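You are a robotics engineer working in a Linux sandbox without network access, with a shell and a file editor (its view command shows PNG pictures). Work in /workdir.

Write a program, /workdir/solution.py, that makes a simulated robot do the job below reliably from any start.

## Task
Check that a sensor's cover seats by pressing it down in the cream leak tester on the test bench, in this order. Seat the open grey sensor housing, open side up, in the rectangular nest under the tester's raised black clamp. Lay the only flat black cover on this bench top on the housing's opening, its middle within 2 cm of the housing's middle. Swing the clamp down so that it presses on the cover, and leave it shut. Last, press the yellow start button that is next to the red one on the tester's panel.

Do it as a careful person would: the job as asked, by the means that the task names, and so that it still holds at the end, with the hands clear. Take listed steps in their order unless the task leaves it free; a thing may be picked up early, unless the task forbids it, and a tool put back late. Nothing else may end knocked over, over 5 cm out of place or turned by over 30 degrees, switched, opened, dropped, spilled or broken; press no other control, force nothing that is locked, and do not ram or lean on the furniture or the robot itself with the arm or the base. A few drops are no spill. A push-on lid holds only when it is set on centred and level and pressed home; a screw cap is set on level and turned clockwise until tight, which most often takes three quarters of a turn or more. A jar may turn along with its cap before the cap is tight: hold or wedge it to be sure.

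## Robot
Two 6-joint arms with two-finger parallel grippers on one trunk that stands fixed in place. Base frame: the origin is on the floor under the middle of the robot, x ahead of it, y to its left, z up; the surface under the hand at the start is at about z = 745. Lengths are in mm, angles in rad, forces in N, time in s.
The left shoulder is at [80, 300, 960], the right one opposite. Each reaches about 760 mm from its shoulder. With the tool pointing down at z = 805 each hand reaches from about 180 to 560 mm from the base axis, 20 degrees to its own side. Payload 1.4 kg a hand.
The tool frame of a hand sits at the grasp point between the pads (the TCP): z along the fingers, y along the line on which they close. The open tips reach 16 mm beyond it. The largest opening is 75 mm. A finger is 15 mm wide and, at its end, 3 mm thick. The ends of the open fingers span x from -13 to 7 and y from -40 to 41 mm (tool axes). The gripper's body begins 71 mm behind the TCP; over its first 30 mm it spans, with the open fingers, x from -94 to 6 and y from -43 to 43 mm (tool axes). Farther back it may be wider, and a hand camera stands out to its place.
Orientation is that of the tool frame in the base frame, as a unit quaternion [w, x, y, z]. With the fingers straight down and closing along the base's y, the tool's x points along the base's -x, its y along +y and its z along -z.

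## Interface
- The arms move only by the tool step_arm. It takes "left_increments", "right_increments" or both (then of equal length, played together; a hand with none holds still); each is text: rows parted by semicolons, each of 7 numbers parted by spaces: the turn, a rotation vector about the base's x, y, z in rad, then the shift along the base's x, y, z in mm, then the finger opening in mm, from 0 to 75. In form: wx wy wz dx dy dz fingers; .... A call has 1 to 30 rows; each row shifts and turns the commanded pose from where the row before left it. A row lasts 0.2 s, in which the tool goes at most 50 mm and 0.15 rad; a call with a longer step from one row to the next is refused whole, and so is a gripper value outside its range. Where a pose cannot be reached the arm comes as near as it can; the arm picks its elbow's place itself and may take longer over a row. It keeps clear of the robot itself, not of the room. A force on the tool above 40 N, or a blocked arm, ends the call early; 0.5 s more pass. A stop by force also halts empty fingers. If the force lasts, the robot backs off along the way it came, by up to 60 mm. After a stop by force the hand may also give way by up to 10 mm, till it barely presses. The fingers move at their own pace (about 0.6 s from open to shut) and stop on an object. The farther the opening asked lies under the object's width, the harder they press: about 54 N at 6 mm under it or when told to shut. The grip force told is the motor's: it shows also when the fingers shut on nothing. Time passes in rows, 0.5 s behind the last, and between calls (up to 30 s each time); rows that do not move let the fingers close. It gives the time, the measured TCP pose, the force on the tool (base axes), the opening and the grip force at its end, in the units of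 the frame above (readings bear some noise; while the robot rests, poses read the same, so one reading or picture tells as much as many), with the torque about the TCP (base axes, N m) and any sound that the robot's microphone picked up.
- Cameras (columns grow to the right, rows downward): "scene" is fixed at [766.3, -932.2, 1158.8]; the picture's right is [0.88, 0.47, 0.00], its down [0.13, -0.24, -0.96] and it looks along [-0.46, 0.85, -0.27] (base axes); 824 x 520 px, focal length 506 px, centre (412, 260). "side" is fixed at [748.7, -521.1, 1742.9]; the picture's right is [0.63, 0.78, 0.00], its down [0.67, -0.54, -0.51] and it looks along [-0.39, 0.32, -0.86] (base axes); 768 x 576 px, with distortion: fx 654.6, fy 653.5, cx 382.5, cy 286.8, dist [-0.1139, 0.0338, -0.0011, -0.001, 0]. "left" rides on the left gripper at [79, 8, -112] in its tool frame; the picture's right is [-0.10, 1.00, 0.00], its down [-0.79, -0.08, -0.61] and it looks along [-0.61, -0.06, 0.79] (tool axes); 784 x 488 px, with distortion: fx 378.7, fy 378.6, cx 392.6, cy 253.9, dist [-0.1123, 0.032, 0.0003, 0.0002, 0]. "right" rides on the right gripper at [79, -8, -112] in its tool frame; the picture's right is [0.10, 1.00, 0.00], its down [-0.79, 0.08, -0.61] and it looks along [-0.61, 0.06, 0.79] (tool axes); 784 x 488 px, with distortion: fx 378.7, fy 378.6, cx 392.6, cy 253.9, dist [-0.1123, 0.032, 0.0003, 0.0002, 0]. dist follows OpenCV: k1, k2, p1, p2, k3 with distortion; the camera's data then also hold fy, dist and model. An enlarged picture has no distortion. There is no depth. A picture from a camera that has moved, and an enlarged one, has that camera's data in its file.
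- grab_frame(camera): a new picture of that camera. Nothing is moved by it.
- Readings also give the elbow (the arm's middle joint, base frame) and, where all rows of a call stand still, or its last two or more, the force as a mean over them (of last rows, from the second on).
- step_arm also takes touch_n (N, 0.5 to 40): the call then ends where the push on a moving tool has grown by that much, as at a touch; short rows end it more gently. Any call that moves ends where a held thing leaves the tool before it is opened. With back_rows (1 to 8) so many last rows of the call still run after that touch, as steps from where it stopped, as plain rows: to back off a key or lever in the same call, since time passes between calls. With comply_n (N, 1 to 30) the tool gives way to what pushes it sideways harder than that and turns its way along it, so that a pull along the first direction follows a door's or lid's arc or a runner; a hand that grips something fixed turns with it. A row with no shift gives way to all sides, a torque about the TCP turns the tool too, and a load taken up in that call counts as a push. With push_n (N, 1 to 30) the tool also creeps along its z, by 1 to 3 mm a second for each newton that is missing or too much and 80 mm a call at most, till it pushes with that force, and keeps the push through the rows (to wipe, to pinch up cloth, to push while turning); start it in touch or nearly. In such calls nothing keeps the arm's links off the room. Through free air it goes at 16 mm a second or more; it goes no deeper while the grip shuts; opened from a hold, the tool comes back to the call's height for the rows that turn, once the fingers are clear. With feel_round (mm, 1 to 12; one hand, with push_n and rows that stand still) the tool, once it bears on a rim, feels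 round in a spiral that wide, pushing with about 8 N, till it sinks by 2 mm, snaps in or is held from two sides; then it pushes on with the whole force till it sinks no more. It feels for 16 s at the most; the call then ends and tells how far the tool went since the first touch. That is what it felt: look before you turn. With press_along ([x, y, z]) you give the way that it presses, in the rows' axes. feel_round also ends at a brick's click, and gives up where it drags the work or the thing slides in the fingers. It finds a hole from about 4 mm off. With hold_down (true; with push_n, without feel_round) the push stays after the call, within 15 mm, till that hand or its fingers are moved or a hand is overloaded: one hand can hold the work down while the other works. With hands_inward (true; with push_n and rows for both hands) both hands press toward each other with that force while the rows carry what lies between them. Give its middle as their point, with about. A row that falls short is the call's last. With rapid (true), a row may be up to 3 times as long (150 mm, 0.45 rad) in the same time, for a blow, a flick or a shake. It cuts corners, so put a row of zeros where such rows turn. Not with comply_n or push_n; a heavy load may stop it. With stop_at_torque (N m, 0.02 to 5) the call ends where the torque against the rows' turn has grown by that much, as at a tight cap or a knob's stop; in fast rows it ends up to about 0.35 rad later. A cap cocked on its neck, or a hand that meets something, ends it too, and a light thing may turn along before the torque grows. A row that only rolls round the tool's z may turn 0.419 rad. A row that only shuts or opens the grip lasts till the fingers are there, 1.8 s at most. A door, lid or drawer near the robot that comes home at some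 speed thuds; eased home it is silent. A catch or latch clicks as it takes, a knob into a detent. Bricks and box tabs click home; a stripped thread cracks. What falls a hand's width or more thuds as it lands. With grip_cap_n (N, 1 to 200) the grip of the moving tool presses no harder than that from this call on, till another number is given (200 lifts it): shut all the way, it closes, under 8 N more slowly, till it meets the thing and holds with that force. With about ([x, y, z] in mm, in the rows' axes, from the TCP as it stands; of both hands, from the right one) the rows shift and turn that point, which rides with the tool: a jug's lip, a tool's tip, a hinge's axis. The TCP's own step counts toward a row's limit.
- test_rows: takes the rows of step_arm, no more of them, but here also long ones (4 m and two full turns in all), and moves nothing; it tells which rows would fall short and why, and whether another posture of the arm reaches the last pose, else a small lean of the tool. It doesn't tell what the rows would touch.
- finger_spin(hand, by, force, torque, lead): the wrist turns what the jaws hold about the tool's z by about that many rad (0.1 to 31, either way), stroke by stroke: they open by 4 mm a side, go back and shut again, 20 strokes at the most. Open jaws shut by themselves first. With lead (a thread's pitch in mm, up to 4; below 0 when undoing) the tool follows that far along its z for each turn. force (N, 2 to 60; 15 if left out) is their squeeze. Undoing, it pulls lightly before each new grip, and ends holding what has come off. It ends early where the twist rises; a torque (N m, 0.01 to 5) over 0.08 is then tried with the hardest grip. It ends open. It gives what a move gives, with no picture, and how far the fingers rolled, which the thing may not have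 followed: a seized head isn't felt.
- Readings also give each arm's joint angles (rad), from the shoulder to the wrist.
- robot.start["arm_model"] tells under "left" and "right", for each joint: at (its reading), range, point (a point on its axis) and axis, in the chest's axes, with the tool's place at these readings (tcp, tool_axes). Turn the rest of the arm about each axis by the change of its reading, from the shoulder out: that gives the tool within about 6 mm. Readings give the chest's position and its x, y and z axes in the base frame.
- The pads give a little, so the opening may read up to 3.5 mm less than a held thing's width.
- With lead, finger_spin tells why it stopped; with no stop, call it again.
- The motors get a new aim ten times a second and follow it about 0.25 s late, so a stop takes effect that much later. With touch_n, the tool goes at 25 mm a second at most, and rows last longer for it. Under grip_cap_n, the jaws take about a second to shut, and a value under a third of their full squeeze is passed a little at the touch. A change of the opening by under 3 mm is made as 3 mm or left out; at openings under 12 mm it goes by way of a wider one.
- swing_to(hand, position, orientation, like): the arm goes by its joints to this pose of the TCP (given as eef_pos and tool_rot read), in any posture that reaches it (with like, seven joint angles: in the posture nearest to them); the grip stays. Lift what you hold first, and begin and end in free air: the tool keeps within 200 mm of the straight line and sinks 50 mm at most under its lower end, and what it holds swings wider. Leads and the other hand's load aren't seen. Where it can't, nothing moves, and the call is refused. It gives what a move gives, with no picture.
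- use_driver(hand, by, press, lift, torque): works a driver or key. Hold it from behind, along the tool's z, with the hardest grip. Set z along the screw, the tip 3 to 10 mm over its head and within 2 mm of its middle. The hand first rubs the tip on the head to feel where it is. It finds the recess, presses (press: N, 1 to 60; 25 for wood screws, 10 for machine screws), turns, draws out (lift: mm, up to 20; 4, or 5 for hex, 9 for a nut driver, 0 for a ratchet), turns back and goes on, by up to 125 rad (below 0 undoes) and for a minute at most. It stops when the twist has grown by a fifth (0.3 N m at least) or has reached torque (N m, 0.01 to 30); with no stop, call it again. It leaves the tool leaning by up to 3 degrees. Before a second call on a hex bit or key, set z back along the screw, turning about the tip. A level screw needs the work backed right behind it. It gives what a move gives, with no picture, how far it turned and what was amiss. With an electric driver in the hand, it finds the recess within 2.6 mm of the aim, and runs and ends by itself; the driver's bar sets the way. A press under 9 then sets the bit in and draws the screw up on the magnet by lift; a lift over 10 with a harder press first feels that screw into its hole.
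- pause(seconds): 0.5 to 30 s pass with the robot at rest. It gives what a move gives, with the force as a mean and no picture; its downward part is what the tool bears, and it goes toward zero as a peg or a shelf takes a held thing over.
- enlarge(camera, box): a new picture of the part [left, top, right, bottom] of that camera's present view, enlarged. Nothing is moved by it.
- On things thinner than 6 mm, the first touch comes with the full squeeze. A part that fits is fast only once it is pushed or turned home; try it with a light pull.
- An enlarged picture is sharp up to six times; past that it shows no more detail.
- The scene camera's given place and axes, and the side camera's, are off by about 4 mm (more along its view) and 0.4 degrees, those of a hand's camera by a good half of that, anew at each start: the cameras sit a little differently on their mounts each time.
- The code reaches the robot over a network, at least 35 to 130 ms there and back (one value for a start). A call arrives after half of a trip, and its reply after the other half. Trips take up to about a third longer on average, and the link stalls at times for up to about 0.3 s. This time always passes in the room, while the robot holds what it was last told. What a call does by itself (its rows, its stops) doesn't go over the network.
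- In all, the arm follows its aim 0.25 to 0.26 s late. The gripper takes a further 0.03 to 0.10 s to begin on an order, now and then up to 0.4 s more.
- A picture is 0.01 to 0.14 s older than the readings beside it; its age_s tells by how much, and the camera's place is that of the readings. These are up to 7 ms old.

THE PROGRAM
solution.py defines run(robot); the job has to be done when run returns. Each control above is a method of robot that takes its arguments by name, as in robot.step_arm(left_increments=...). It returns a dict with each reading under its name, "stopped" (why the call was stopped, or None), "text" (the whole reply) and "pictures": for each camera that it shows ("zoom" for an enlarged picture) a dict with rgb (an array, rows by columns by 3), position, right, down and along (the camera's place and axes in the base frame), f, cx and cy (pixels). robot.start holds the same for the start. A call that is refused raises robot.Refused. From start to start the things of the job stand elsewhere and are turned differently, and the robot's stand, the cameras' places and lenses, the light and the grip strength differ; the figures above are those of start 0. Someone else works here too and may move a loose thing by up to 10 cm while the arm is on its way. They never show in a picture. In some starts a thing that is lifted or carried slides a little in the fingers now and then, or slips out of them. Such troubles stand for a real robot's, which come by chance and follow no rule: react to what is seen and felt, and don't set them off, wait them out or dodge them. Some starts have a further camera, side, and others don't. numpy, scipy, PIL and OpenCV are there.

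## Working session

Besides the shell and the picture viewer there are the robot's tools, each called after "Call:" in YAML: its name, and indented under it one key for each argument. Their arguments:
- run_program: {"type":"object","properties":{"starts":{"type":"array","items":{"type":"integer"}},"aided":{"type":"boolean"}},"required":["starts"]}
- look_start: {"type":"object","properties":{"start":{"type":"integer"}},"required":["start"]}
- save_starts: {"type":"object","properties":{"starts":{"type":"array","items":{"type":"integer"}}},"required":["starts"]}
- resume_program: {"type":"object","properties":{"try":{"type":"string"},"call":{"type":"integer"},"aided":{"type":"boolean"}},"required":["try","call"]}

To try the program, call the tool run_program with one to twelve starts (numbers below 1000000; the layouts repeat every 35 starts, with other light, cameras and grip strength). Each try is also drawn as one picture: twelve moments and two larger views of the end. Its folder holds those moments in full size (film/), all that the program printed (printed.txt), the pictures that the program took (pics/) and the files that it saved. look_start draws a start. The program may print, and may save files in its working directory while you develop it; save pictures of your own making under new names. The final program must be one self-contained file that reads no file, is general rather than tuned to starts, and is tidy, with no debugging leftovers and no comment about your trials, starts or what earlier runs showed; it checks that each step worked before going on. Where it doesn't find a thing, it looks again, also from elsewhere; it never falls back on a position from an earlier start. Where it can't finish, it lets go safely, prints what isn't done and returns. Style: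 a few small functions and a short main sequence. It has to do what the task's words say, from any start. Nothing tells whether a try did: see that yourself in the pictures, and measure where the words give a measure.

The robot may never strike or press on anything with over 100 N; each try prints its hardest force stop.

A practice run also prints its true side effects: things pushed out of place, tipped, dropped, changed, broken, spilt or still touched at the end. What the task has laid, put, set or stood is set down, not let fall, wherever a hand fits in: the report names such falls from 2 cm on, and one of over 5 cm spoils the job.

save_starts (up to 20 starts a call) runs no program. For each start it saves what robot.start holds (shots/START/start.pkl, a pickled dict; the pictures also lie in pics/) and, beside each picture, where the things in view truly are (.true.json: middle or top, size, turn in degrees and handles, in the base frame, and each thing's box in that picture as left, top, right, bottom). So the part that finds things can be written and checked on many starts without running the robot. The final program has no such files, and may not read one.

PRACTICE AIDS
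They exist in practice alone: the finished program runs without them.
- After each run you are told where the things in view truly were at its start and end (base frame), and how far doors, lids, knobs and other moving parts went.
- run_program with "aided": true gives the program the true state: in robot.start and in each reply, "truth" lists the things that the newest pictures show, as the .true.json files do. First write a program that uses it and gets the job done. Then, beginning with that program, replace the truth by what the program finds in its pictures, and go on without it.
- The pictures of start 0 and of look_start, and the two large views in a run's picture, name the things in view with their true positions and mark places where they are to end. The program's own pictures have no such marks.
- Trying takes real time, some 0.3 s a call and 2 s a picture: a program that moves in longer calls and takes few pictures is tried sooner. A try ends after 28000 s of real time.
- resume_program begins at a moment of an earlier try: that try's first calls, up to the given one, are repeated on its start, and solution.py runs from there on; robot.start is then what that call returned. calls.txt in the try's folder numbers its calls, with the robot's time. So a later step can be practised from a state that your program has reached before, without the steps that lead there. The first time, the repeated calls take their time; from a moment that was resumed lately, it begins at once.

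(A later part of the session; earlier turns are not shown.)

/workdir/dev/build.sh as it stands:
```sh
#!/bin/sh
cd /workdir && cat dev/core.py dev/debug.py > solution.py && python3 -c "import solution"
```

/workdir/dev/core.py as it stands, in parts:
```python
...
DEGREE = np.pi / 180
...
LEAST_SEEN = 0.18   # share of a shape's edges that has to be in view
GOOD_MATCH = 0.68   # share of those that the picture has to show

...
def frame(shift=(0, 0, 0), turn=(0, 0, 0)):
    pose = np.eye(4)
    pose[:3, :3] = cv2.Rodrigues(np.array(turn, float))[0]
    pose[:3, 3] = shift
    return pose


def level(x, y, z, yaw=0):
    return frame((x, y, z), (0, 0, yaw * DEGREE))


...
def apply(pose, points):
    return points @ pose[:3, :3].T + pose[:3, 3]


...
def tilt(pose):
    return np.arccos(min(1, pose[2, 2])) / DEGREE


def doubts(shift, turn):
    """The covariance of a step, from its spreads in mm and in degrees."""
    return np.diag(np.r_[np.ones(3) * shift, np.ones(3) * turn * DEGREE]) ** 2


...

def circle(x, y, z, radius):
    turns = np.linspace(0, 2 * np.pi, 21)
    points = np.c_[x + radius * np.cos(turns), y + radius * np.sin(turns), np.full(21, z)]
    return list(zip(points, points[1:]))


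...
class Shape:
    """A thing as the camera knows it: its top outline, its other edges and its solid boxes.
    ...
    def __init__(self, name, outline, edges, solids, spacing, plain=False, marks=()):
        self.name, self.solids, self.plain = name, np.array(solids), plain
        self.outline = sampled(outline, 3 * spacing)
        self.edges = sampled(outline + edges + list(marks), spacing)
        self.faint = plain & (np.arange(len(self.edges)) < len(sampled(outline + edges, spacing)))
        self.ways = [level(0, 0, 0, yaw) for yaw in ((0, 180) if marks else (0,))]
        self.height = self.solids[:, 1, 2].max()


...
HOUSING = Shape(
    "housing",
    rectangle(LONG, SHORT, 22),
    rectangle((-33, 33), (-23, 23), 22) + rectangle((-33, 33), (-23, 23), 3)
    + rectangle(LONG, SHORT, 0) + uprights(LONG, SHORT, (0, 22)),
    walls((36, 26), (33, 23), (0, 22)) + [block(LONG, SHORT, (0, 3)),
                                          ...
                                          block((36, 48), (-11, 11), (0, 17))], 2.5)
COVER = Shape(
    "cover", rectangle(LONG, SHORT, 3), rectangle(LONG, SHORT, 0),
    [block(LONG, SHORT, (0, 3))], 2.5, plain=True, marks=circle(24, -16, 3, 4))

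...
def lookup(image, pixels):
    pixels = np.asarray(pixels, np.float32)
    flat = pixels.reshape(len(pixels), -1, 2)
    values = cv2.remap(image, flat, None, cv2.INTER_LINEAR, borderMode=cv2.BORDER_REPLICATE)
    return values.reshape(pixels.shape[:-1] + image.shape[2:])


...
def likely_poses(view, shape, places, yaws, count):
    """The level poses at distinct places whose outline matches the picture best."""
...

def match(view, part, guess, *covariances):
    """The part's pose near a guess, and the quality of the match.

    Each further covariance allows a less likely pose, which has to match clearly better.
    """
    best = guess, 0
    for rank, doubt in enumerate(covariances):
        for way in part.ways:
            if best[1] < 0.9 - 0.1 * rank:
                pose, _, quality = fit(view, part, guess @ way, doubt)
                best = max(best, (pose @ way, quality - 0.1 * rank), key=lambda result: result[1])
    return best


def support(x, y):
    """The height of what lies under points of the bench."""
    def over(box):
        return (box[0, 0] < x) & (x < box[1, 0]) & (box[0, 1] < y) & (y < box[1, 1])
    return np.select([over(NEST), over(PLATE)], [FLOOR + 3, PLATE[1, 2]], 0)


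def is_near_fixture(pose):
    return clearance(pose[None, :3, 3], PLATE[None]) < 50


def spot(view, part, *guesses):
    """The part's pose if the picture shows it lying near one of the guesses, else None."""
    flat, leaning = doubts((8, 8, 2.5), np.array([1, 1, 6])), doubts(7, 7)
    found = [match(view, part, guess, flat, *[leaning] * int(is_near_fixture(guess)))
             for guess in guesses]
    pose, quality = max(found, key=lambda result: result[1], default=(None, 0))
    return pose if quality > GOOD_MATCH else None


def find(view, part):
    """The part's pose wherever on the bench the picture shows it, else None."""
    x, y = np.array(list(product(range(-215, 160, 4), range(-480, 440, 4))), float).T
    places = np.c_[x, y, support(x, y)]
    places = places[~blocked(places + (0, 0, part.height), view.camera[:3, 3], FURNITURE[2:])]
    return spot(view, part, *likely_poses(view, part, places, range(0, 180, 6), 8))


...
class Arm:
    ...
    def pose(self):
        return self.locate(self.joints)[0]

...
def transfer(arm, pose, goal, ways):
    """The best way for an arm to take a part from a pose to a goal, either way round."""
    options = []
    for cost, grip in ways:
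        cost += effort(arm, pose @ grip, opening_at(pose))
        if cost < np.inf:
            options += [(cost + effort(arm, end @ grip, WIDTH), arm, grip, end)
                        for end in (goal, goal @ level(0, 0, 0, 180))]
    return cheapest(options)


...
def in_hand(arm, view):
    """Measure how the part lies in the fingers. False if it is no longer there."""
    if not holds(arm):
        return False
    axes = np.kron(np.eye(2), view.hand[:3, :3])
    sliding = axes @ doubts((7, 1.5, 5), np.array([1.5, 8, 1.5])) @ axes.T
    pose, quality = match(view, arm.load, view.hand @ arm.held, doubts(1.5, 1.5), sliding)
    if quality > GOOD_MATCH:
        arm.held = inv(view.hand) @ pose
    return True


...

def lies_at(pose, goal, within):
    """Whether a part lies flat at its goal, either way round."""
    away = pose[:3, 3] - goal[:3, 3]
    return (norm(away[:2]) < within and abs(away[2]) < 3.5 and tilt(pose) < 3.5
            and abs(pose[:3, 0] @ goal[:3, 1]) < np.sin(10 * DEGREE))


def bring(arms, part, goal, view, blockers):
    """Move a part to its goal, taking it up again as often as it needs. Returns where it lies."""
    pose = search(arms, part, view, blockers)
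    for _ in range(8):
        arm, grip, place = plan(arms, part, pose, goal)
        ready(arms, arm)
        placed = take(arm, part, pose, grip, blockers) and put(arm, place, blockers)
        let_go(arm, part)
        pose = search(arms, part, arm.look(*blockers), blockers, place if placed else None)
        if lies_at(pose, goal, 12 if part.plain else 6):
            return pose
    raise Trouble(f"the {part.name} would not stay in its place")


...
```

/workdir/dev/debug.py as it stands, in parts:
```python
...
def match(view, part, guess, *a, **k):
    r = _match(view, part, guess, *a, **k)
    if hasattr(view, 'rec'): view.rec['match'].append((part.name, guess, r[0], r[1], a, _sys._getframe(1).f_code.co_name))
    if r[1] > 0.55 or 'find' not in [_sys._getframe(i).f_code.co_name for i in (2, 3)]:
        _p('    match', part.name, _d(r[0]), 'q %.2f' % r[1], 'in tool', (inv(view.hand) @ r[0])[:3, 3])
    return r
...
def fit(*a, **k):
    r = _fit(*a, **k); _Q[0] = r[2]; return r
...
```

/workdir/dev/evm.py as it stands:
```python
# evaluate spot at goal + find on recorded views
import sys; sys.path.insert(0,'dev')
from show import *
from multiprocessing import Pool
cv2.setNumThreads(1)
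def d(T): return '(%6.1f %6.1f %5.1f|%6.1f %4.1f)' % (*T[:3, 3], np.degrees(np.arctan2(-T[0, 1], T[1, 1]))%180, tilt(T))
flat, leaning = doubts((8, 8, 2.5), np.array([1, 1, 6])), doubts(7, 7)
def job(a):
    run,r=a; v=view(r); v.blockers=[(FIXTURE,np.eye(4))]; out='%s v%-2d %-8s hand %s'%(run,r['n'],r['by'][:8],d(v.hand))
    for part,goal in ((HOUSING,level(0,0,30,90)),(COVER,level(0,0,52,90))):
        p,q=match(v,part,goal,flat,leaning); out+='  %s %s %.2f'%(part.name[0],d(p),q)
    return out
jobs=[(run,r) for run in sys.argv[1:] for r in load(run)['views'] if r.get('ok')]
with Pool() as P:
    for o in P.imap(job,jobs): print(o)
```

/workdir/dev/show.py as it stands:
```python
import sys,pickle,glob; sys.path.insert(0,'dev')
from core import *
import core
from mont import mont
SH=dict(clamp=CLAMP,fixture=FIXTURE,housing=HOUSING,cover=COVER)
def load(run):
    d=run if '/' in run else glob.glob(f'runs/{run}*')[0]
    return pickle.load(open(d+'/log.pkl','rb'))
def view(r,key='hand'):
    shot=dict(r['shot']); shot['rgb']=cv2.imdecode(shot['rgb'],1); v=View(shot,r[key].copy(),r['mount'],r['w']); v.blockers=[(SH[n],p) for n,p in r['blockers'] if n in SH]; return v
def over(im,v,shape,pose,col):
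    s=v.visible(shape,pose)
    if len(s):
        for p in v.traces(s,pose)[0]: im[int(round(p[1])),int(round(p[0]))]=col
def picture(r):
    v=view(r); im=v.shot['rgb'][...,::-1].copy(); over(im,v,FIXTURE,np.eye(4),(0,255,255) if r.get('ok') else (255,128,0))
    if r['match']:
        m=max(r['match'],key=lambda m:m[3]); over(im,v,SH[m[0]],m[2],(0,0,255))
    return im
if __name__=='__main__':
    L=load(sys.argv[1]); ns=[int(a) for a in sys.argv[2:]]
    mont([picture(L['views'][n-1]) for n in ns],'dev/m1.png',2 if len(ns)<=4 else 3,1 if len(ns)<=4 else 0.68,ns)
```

View /workdir/dev/m1.png

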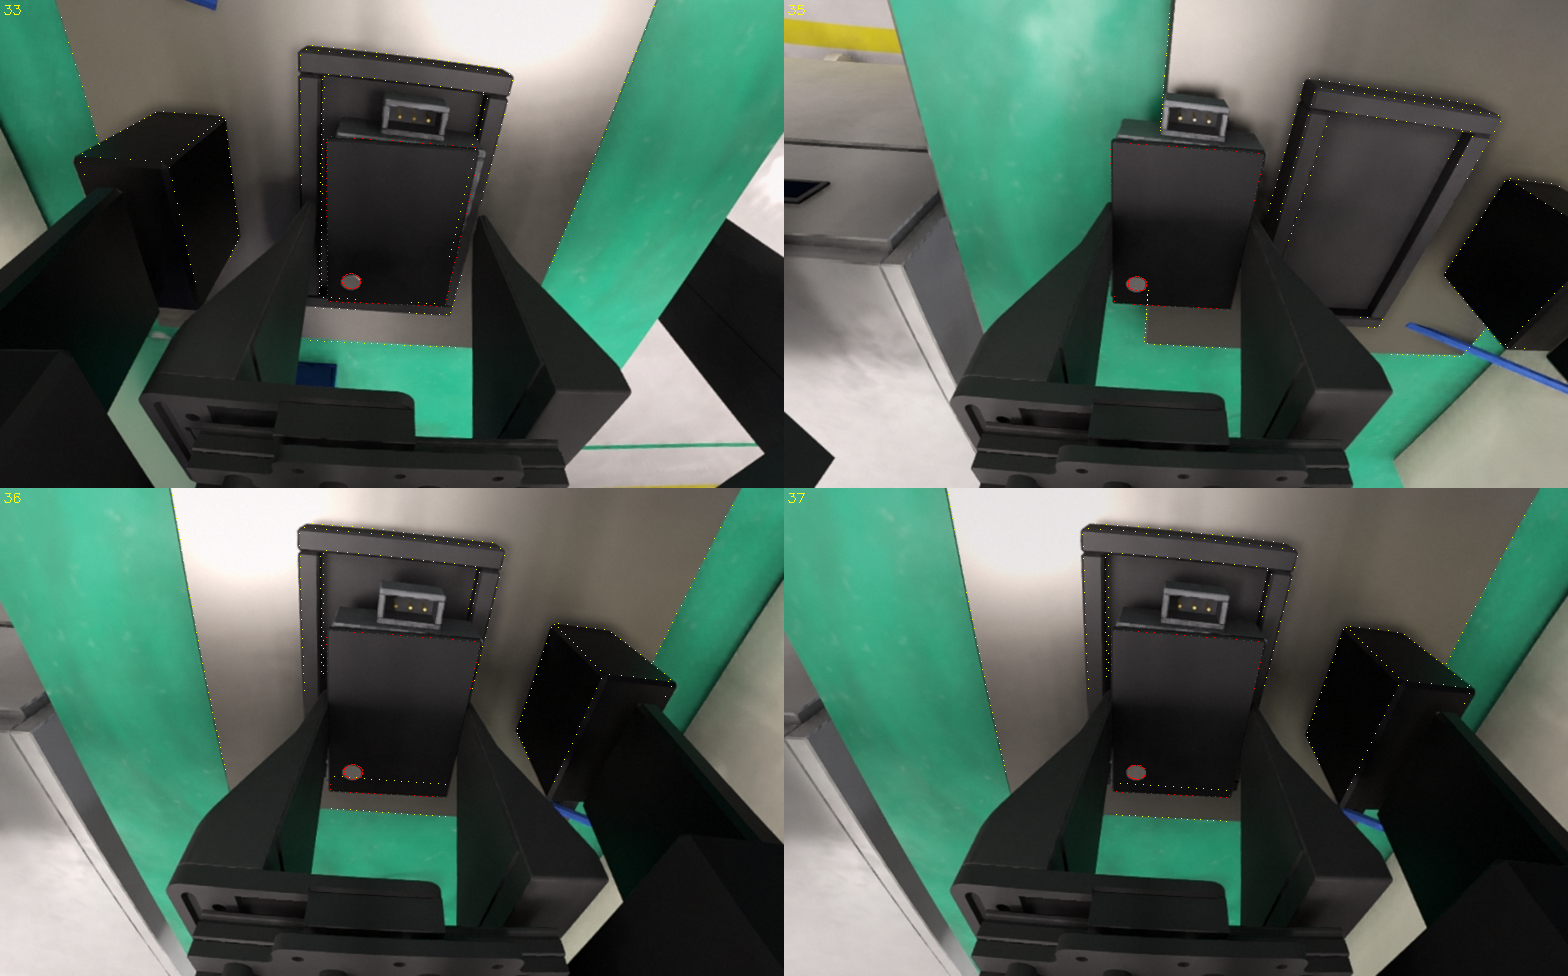

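```bash
cd /workdir && cat > dev/ed.py <<'EOF'
class Ed:
    def __init__(s,p='dev/core.py'): s.p=p; s.s=open(p).read()
    def rep(s,a,b):
        assert s.s.count(a)==1,(s.s.count(a),a)
        s.s=s.s.replace(a,b)
    def between(s,a,b,new):
        assert s.s.count(a)==1,(s.s.count(a),a)
        i=s.s.index(a); j=s.s.index(b,i) if b else len(s.s); s.s=s.s[:i]+new+s.s[j:]
    def save(s): open(s.p,'w').write(s.s)
EOF
python3 - <<'EOF'
import sys; sys.path.insert(0,'dev')
from ed import Ed
e=Ed()
e.rep('''def circle(x, y, z, radius):
    turns = np.linspace(0, 2 * np.pi, 21)
    points = np.c_[x + radius * np.cos(turns), y + radius * np.sin(turns), np.full(21, z)]
    return list(zip(points, points[1:]))
''','''def ring(middle, radius):
    turns = np.linspace(0, 2 * np.pi, 21)
    return middle + radius * np.c_[np.cos(turns), np.sin(turns), 0 * turns]
''')
e.rep('''marks=circle(24, -16, 3, 4))''','''marks=list(zip(ring(DOT, 4), ring(DOT, 4)[1:])))''')
e.rep('''COVER = Shape(''','''DOT = np.array([24, -16, 3])    # the middle of the white vent on the cover
COVER = Shape(''')
e.rep('''def match(view, part, guess''','''def shows_dot(view, pose):
    """Whether the picture has the white dot on black where a cover in this pose would have it."""
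    pixels = view.pixels(apply(pose, np.r_[ring(DOT, 1.5), ring(DOT, 7.5)]))
    inner, outer = np.split(lookup(view.tones, pixels)[:, 0], 2)
    return lookup(view.free, pixels).mean() > 0.7 and inner.min() > np.percentile(outer, 85) + 0.4


def match(view, part, guess''')
e.rep('''                best = max(best, (pose @ way, quality - 0.1 * rank), key=lambda result: result[1])
''','''                if quality - 0.1 * rank > best[1] and (part is not COVER or shows_dot(view, pose)):
                    best = pose @ way, quality - 0.1 * rank
''')
e.rep("doubts((8, 8, 2.5), np.array([1, 1, 6])), doubts(7, 7)","doubts((8, 8, 2), np.array([0.7, 0.7, 6])), doubts(7, 7)")
e.between('def lies_at(','def bring(','''def lies_at(pose, goal, slack):
    """Whether a part lies flat at its goal, either way round."""
    away = pose[:3, 3] - goal[:3, 3]
    return (norm(away[:2]) < 2 * slack and abs(away[2]) < slack and tilt(pose) < slack
            and abs(pose[:3, 0] @ goal[:3, 1]) < np.sin(2.5 * slack * DEGREE))


''')
e.rep("12 if part.plain else 6","7 if part is COVER else 3.2")
e.save()
e=Ed('dev/evm.py'); e.rep("doubts((8, 8, 2.5), np.array([1, 1, 6]))","doubts((8, 8, 2), np.array([.7, .7, 6]))")
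e.rep("for part,goal in ((HOUSING,level(0,0,30,90)),(COVER,level(0,0,52,90))):","for part,goal in ((COVER,level(0,0,52,90)),):")
e.rep("out+='  %s %s %.2f'%(part.name[0],d(p),q)","out='v%d:'%r['n']+(' %s %.2f'%(d(p),q) if q else '-')")
e.rep("for o in P.imap(job,jobs): print(o)","print('; '.join(P.map(job,jobs)))")
e.save()
EOF
for r in 0 3 1 2; do python3 dev/evm.py 014_start$r | tr -s ' '; done
```

```text
v1:-; v10:-; v11:-; v12:-; v13:-; v14:-; v15:-; v16:-; v17:-; v18:-; v19:-; v23:-; v24: ( 0.1 1.8 60.9| 89.6 0.4) 0.83; v25: ( 0.2 -0.3 54.0| 89.3 0.6) 0.81; v26: ( 0.3 -0.1 54.2| 89.5 0.5) 0.84; v27: ( 1.5 2.5 56.7| 91.5 7.0) 0.86; v28: ( -0.6 3.4 55.3| 90.3 1.2) 0.80; v29: ( 0.3 2.2 53.2| 91.3 0.7) 0.88; v30: ( 0.5 2.5 52.6| 91.5 0.2) 0.99; v31:-; v32: ( 0.1 1.1 57.0| 90.0 1.7) 0.83; v33: ( -0.5 0.5 53.1| 91.2 0.9) 0.93; v34: ( -1.5 2.6 59.9| 91.5 1.0) 0.91; v35:-; v36: ( 3.0 -4.4 63.4| 90.5 1.6) 0.85; v37: ( 1.2 -4.9 57.3| 90.4 1.5) 0.95; v38: ( 1.5 -1.9 55.8| 91.9 1.0) 0.83; v39: ( 2.2 0.4 61.1| 89.5 1.3) 0.89; v40: ( 1.8 -2.2 55.1| 90.5 3.8) 0.83; v41: ( 2.2 -0.3 59.2| 89.7 0.3) 0.93; v42: ( 2.5 -1.0 58.7| 89.8 0.8) 0.90; v43: ( 1.8 -2.9 53.8| 90.2 5.9) 0.84; v44: ( 2.1 0.1 60.6| 89.8 1.1) 0.90; v45: ( 2.6 -1.2 58.1| 89.8 0.3) 0.94; v46: ( 2.2 -3.0 53.7| 89.9 5.7) 0.82; v47: ( 2.2 0.0 60.0| 89.8 0.7) 0.92; v48: ( 1.5 -1.4 56.1| 91.7 1.2) 0.85; v49: ( 1.4 -1.3 56.4| 91.2 1.4) 0.83; v50: ( 2.1 -0.4 59.1| 90.1 0.5) 0.91; v51: ( 1.9 -0.4 53.6| 90.0 2.2) 0.83; v52: ( 1.6 -0.4 53.8| 89.7 2.8) 0.84; v53: ( 1.8 -0.4 57.1| 90.0 0.6) 0.85; v54: ( 2.3 -0.2 55.2| 89.6 0.9) 0.85
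v1:-; v2:-; v3:-; v4:-; v5:-; v20:-; v24:-; v25:-; v26:-; v27:-; v28:-; v32:-; v33: ( 1.2 -1.1 55.8| 89.8 2.2) 0.80; v34: ( 0.8 -2.4 59.2| 91.6 0.6) 0.73; v35: ( 6.9 0.5 53.2| 90.3 0.4) 0.86; v36: ( 3.4 1.3 53.3| 90.5 0.8) 0.81; v37: ( 1.1 0.8 52.5| 92.1 0.4) 0.87; v38: ( 1.0 1.0 52.8| 92.4 0.1) 0.84; v39: ( -6.2 0.2 54.2| 90.2 1.1) 0.90; v40: ( -8.6 -1.0 54.4| 90.6 1.0) 0.95; v41: ( -6.6 0.4 53.0| 90.4 1.0) 0.98; v42: ( -6.5 -0.0 52.8| 90.4 1.1) 0.98; v43: ( -6.2 0.3 54.3| 90.3 0.9) 0.87; v44: ( -5.7 0.0 54.3| 91.3 0.6) 0.82; v45: ( -7.2 -0.6 53.5| 90.6 1.4) 0.92; v46: ( -7.1 -0.3 53.6| 90.4 1.5) 0.96; v47: ( -6.2 0.4 54.5| 90.4 0.7) 0.94; v48: ( -6.0 0.1 53.7| 90.8 0.7) 0.88; v49: ( -6.1 0.1 53.2| 90.3 0.2) 0.91; v50: ( -6.3 0.3 54.1| 90.2 0.8) 0.96; v51: ( -5.9 0.2 52.9| 90.8 1.0) 0.93; v52: ( -6.3 0.3 54.0| 90.2 0.8) 0.95; v53: ( -6.0 0.3 53.0| 90.1 0.2) 0.94; v54: ( -6.1 0.6 53.8| 90.3 0.4) 0.95; v55: ( -8.4 -0.9 54.2| 90.5 0.8) 0.95; v56: ( -5.0 -1.3 50.8| 91.1 0.7) 0.86; v57: ( -5.7 1.0 51.2| 90.5 0.4) 0.98
v1:-; v6:-; v7:-; v8:-; v9:-; v10:-; v11:-; v12:-; v13:-; v18:-; v19: ( 0.5 1.5 59.6| 88.4 0.9) 0.86; v20: ( 0.3 -1.1 53.4| 89.6 0.9) 0.90; v21: ( 0.1 -1.7 52.5| 88.6 0.2) 0.95; v22: ( 1.0 -1.5 51.6| 89.1 0.5) 0.98; v23:-
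v1:-; v2:-; v15:-; v16:-; v17:-; v18:-; v19:-; v20:-; v21:-; v22:-; v27:-; v28: ( -0.8 -0.5 56.7| 89.2 1.1) 0.84; v29: ( -0.2 -1.0 58.2| 88.8 2.3) 0.86; v30: ( 1.4 4.5 53.7| 89.2 2.5) 0.95; v31: ( 1.2 4.5 52.2| 89.3 0.3) 0.89; v32: ( 3.6 4.8 51.9| 89.3 0.2) 0.91; v33: ( 3.6 4.8 51.8| 89.3 0.3) 0.92; v34: ( 3.7 4.7 51.9| 89.3 0.3) 0.90; v40:-
```

```bash
cd /workdir && python3 - <<'EOF'
import sys; sys.path.insert(0,'dev')
from ed import Ed
e=Ed()
e.rep('''def ring(middle, radius):
    turns = np.linspace(0, 2 * np.pi, 21)
    return middle + radius * np.c_[np.cos(turns), np.sin(turns), 0 * turns]
''','''def ring(radius):
    turns = np.linspace(0, 2 * np.pi, 21)
    return radius * np.c_[np.cos(turns), np.sin(turns), 0 * turns]
''')
e.rep("marks=list(zip(ring(DOT, 4), ring(DOT, 4)[1:])))","marks=list(zip(DOT + ring(4), DOT + ring(4)[1:])))")
e.rep('''        self.ways = [level(0, 0, 0, yaw) for yaw in ((0, 180) if marks else (0,))]
''','')
e.between('def shows_dot(','def support(','''def onto_dot(view, guess):
    """A guess of the cover's pose, shifted onto the white dot that shows nearby, else None."""
    shifts = np.array(list(product(range(-20, 21), range(-20, 21), [0])), float)
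    pixels = view.pixels(apply(guess, DOT + shifts[:, None] + np.r_[ring(1.5), ring(7.5)]))
    inner, outer = np.split(lookup(view.tones, pixels)[..., 0], 2, axis=1)
    contrast = inner.min(axis=1) - np.percentile(outer, 85, axis=1)
    contrast *= lookup(view.free, pixels).mean(axis=1) > 0.7
    dot = (contrast > contrast.max() / 2) & (norm(shifts - shifts[contrast.argmax()], axis=1) < 7)
    return guess @ frame(shifts[dot].mean(axis=0)) if contrast.max() > 0.5 else None


def match(view, part, guess, likely, possible=None):
    """The part's pose near a guess and the quality of the match, or None and 0.

    The likely covariance is tried first; a pose that is just possible has to match clearly better.
    """
    guess = onto_dot(view, guess) if part is COVER else guess
    if guess is None:
        return None, 0
    pivot = apply(guess, DOT * (part is COVER))
    pose, _, quality = fit(view, part, guess, likely, pivot)
    if possible is not None and quality < 0.9:
        other, _, better = fit(view, part, guess, possible, pivot)
        if better - 0.1 > quality:
            pose, quality = other, better
    return (pose, quality) if quality > GOOD_MATCH else (None, 0)


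''')
e.between('def spot(view','def find(','''def spot(view, part, *guesses):
    """The part's pose if the picture shows it lying near one of the guesses, else None."""
    aside = 1.5 if part is COVER else 8
    flat, leaning = doubts((aside, aside, 2), np.array([0.7, 0.7, 6])), doubts(aside / 2 + 3, 7)
    found = [match(view, part, guess, flat, leaning if is_near_fixture(guess) else None)
             for guess in guesses]
    return max(found, key=lambda result: result[1], default=(None, 0))[0]


''')
e.rep('''    return spot(view, part, *likely_poses(view, part, places, range(0, 180, 6), 8))
''','''    guesses = likely_poses(view, part, places, range(0, 180, 6), 8)
    return spot(view, part, *guesses, *(guess @ HALF_TURN for guess in guesses if part is COVER))
''')
e.rep('''    pose, quality = match(view, arm.load, view.hand @ arm.held, doubts(1.5, 1.5), sliding)
    if quality > GOOD_MATCH:
''','''    pose = match(view, arm.load, view.hand @ arm.held, doubts(1.2, 1.2), sliding)[0]
    if pose is not None:
''')
e.s=e.s.replace('level(0, 0, 0, 180)','HALF_TURN')
e.rep('''GOOD_MATCH = 0.68 ''','''HALF_TURN = np.diag([-1.0, -1, 1, 1])
GOOD_MATCH = 0.68 ''')
e.save()
e=Ed('dev/evm.py'); e.rep("p,q=match(v,part,goal,flat,leaning);","p=spot(v,part,goal,goal@HALF_TURN); q=p is not None;"); e.rep("' %s %.2f'%(d(p),q)","d(p)"); e.save()
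e=Ed('dev/debug.py')
e.rep("(part.name, guess, r[0], r[1], a,","(part.name, guess, guess if r[0] is None else r[0], r[1], a,")
e.rep("(inv(view.hand) @ r[0])[:3, 3])","None if r[0] is None else (inv(view.hand) @ r[0])[:3, 3])")
e.rep("for i in (2, 3)]","for i in (2, 3, 4)]")
e.save()
EOF
for r in 0 3 1 2; do python3 dev/evm.py 014_start$r | tr -s ' '; done; sh dev/build.sh
```

```text
v1:-; v10:-; v11:-; v12:-; v13:-; v14:-; v15:-; v16:-; v17:-; v18:-; v19:-; v23:-; v24:( 0.6 0.4 59.3| 90.8 0.4); v25:( 0.2 -0.3 54.0| 89.3 0.6); v26:( 0.3 -0.1 54.1| 89.4 0.5); v27:( 1.3 2.8 53.9| 90.9 0.5); v28:( -0.6 3.4 55.1| 89.9 0.9); v29:( 0.2 3.1 52.0| 91.4 4.0); v30:( 0.4 3.3 50.4| 91.0 1.4); v31:( 0.1 2.8 51.4| 91.0 1.0); v32:( 0.8 2.7 53.0| 91.0 1.6); v33:( -0.5 0.5 53.1| 91.2 0.9); v34:( -1.5 2.6 59.8| 91.5 1.0); v35:-; v36:( 3.0 -4.3 63.4| 90.3 2.1); v37:( 1.2 -4.9 57.2| 90.4 1.5); v38:( 2.3 -2.4 54.1| 90.6 2.7); v39:( 2.2 -2.4 53.9| 90.5 2.7); v40:( 2.1 -3.0 53.5| 89.7 5.8); v41:( 2.2 -0.4 59.0| 89.8 0.3); v42:( 2.5 -1.1 58.6| 89.8 1.0); v43:( 1.8 -2.9 53.7| 90.2 5.9); v44:( 2.1 -2.3 54.3| 90.6 2.6); v45:( 2.6 -1.2 58.0| 89.8 0.4); v46:( 2.2 -3.0 53.7| 89.9 5.7); v47:( 2.2 -0.1 59.9| 89.8 0.9); v48:( 2.3 -2.4 53.9| 90.5 2.7); v49:( 1.4 -1.4 56.2| 91.2 1.4); v50:( 2.1 -0.4 59.0| 90.1 0.7); v51:( 1.7 -0.3 54.9| 90.3 0.4); v52:( 1.6 -0.3 53.5| 89.5 2.6); v53:( 1.5 -0.8 55.1| 90.6 5.6); v54:( 2.0 -0.4 57.1| 90.0 0.9)
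v1:-; v2:-; v3:-; v4:-; v5:-; v20:-; v24:-; v25:-; v26:-; v27:-; v28:-; v32:-; v33:( 1.3 -1.1 55.9| 90.0 1.9); v34:( 0.8 -2.5 59.0| 91.5 0.6); v35:( 6.5 0.8 53.6| 89.5 0.3); v36:( 3.2 1.4 53.4| 90.2 1.0); v37:( 0.0 1.9 53.8| 89.8 0.6); v38:( 0.0 1.9 53.9| 90.3 0.5); v39:( -6.1 0.3 53.3| 90.4 0.7); v40:( -7.6 -0.9 53.4| 90.7 1.0); v41:( -6.6 0.4 53.0| 90.4 1.0); v42:( -6.5 -0.0 52.8| 90.4 1.1); v43:( -6.1 0.3 53.3| 90.3 0.7); v44:( -5.6 -0.1 52.4| 90.9 0.8); v45:( -7.1 -0.6 53.5| 90.6 1.4); v46:( -6.8 -0.2 53.3| 90.5 1.4); v47:( -6.1 0.4 53.6| 90.4 0.9); v48:( -6.0 0.2 53.2| 90.8 1.2); v49:( -6.1 0.1 53.1| 90.3 0.2); v50:( -6.2 0.4 53.3| 90.3 0.6); v51:( -5.8 0.1 52.7| 90.8 1.0); v52:( -6.1 0.2 53.0| 90.3 0.3); v53:( -6.0 0.3 53.0| 90.1 0.2); v54:( -6.1 0.6 53.8| 90.2 0.4); v55:( -7.5 -0.7 53.3| 90.6 0.8); v56:( -6.2 0.5 52.1| 89.9 0.5); v57:( -5.8 0.9 51.3| 90.5 0.4)
v1:-; v6:-; v7:-; v8:-; v9:-; v10:-; v11:-; v12:-; v13:-; v18:-; v19:( 0.5 1.5 59.5| 88.3 0.8); v20:( 0.3 -1.1 53.4| 89.6 0.9); v21:( 0.1 -1.7 52.5| 88.6 0.2); v22:( 1.0 -1.5 51.6| 89.1 0.5); v23:-
v1:-; v2:-; v15:-; v16:-; v17:-; v18:-; v19:-; v20:-; v21:-; v22:-; v27:-; v28:( -0.3 -1.1 58.7| 89.1 1.8); v29:( -0.2 -1.0 58.2| 88.7 2.4); v30:( 1.4 4.6 53.7| 89.2 2.5); v31:( 1.2 4.5 52.2| 89.2 0.3); v32:( 3.6 4.8 51.9| 89.3 0.2); v33:( 3.6 4.8 51.8| 89.3 0.3); v34:( 3.7 4.7 51.9| 89.3 0.3); v40:-
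```

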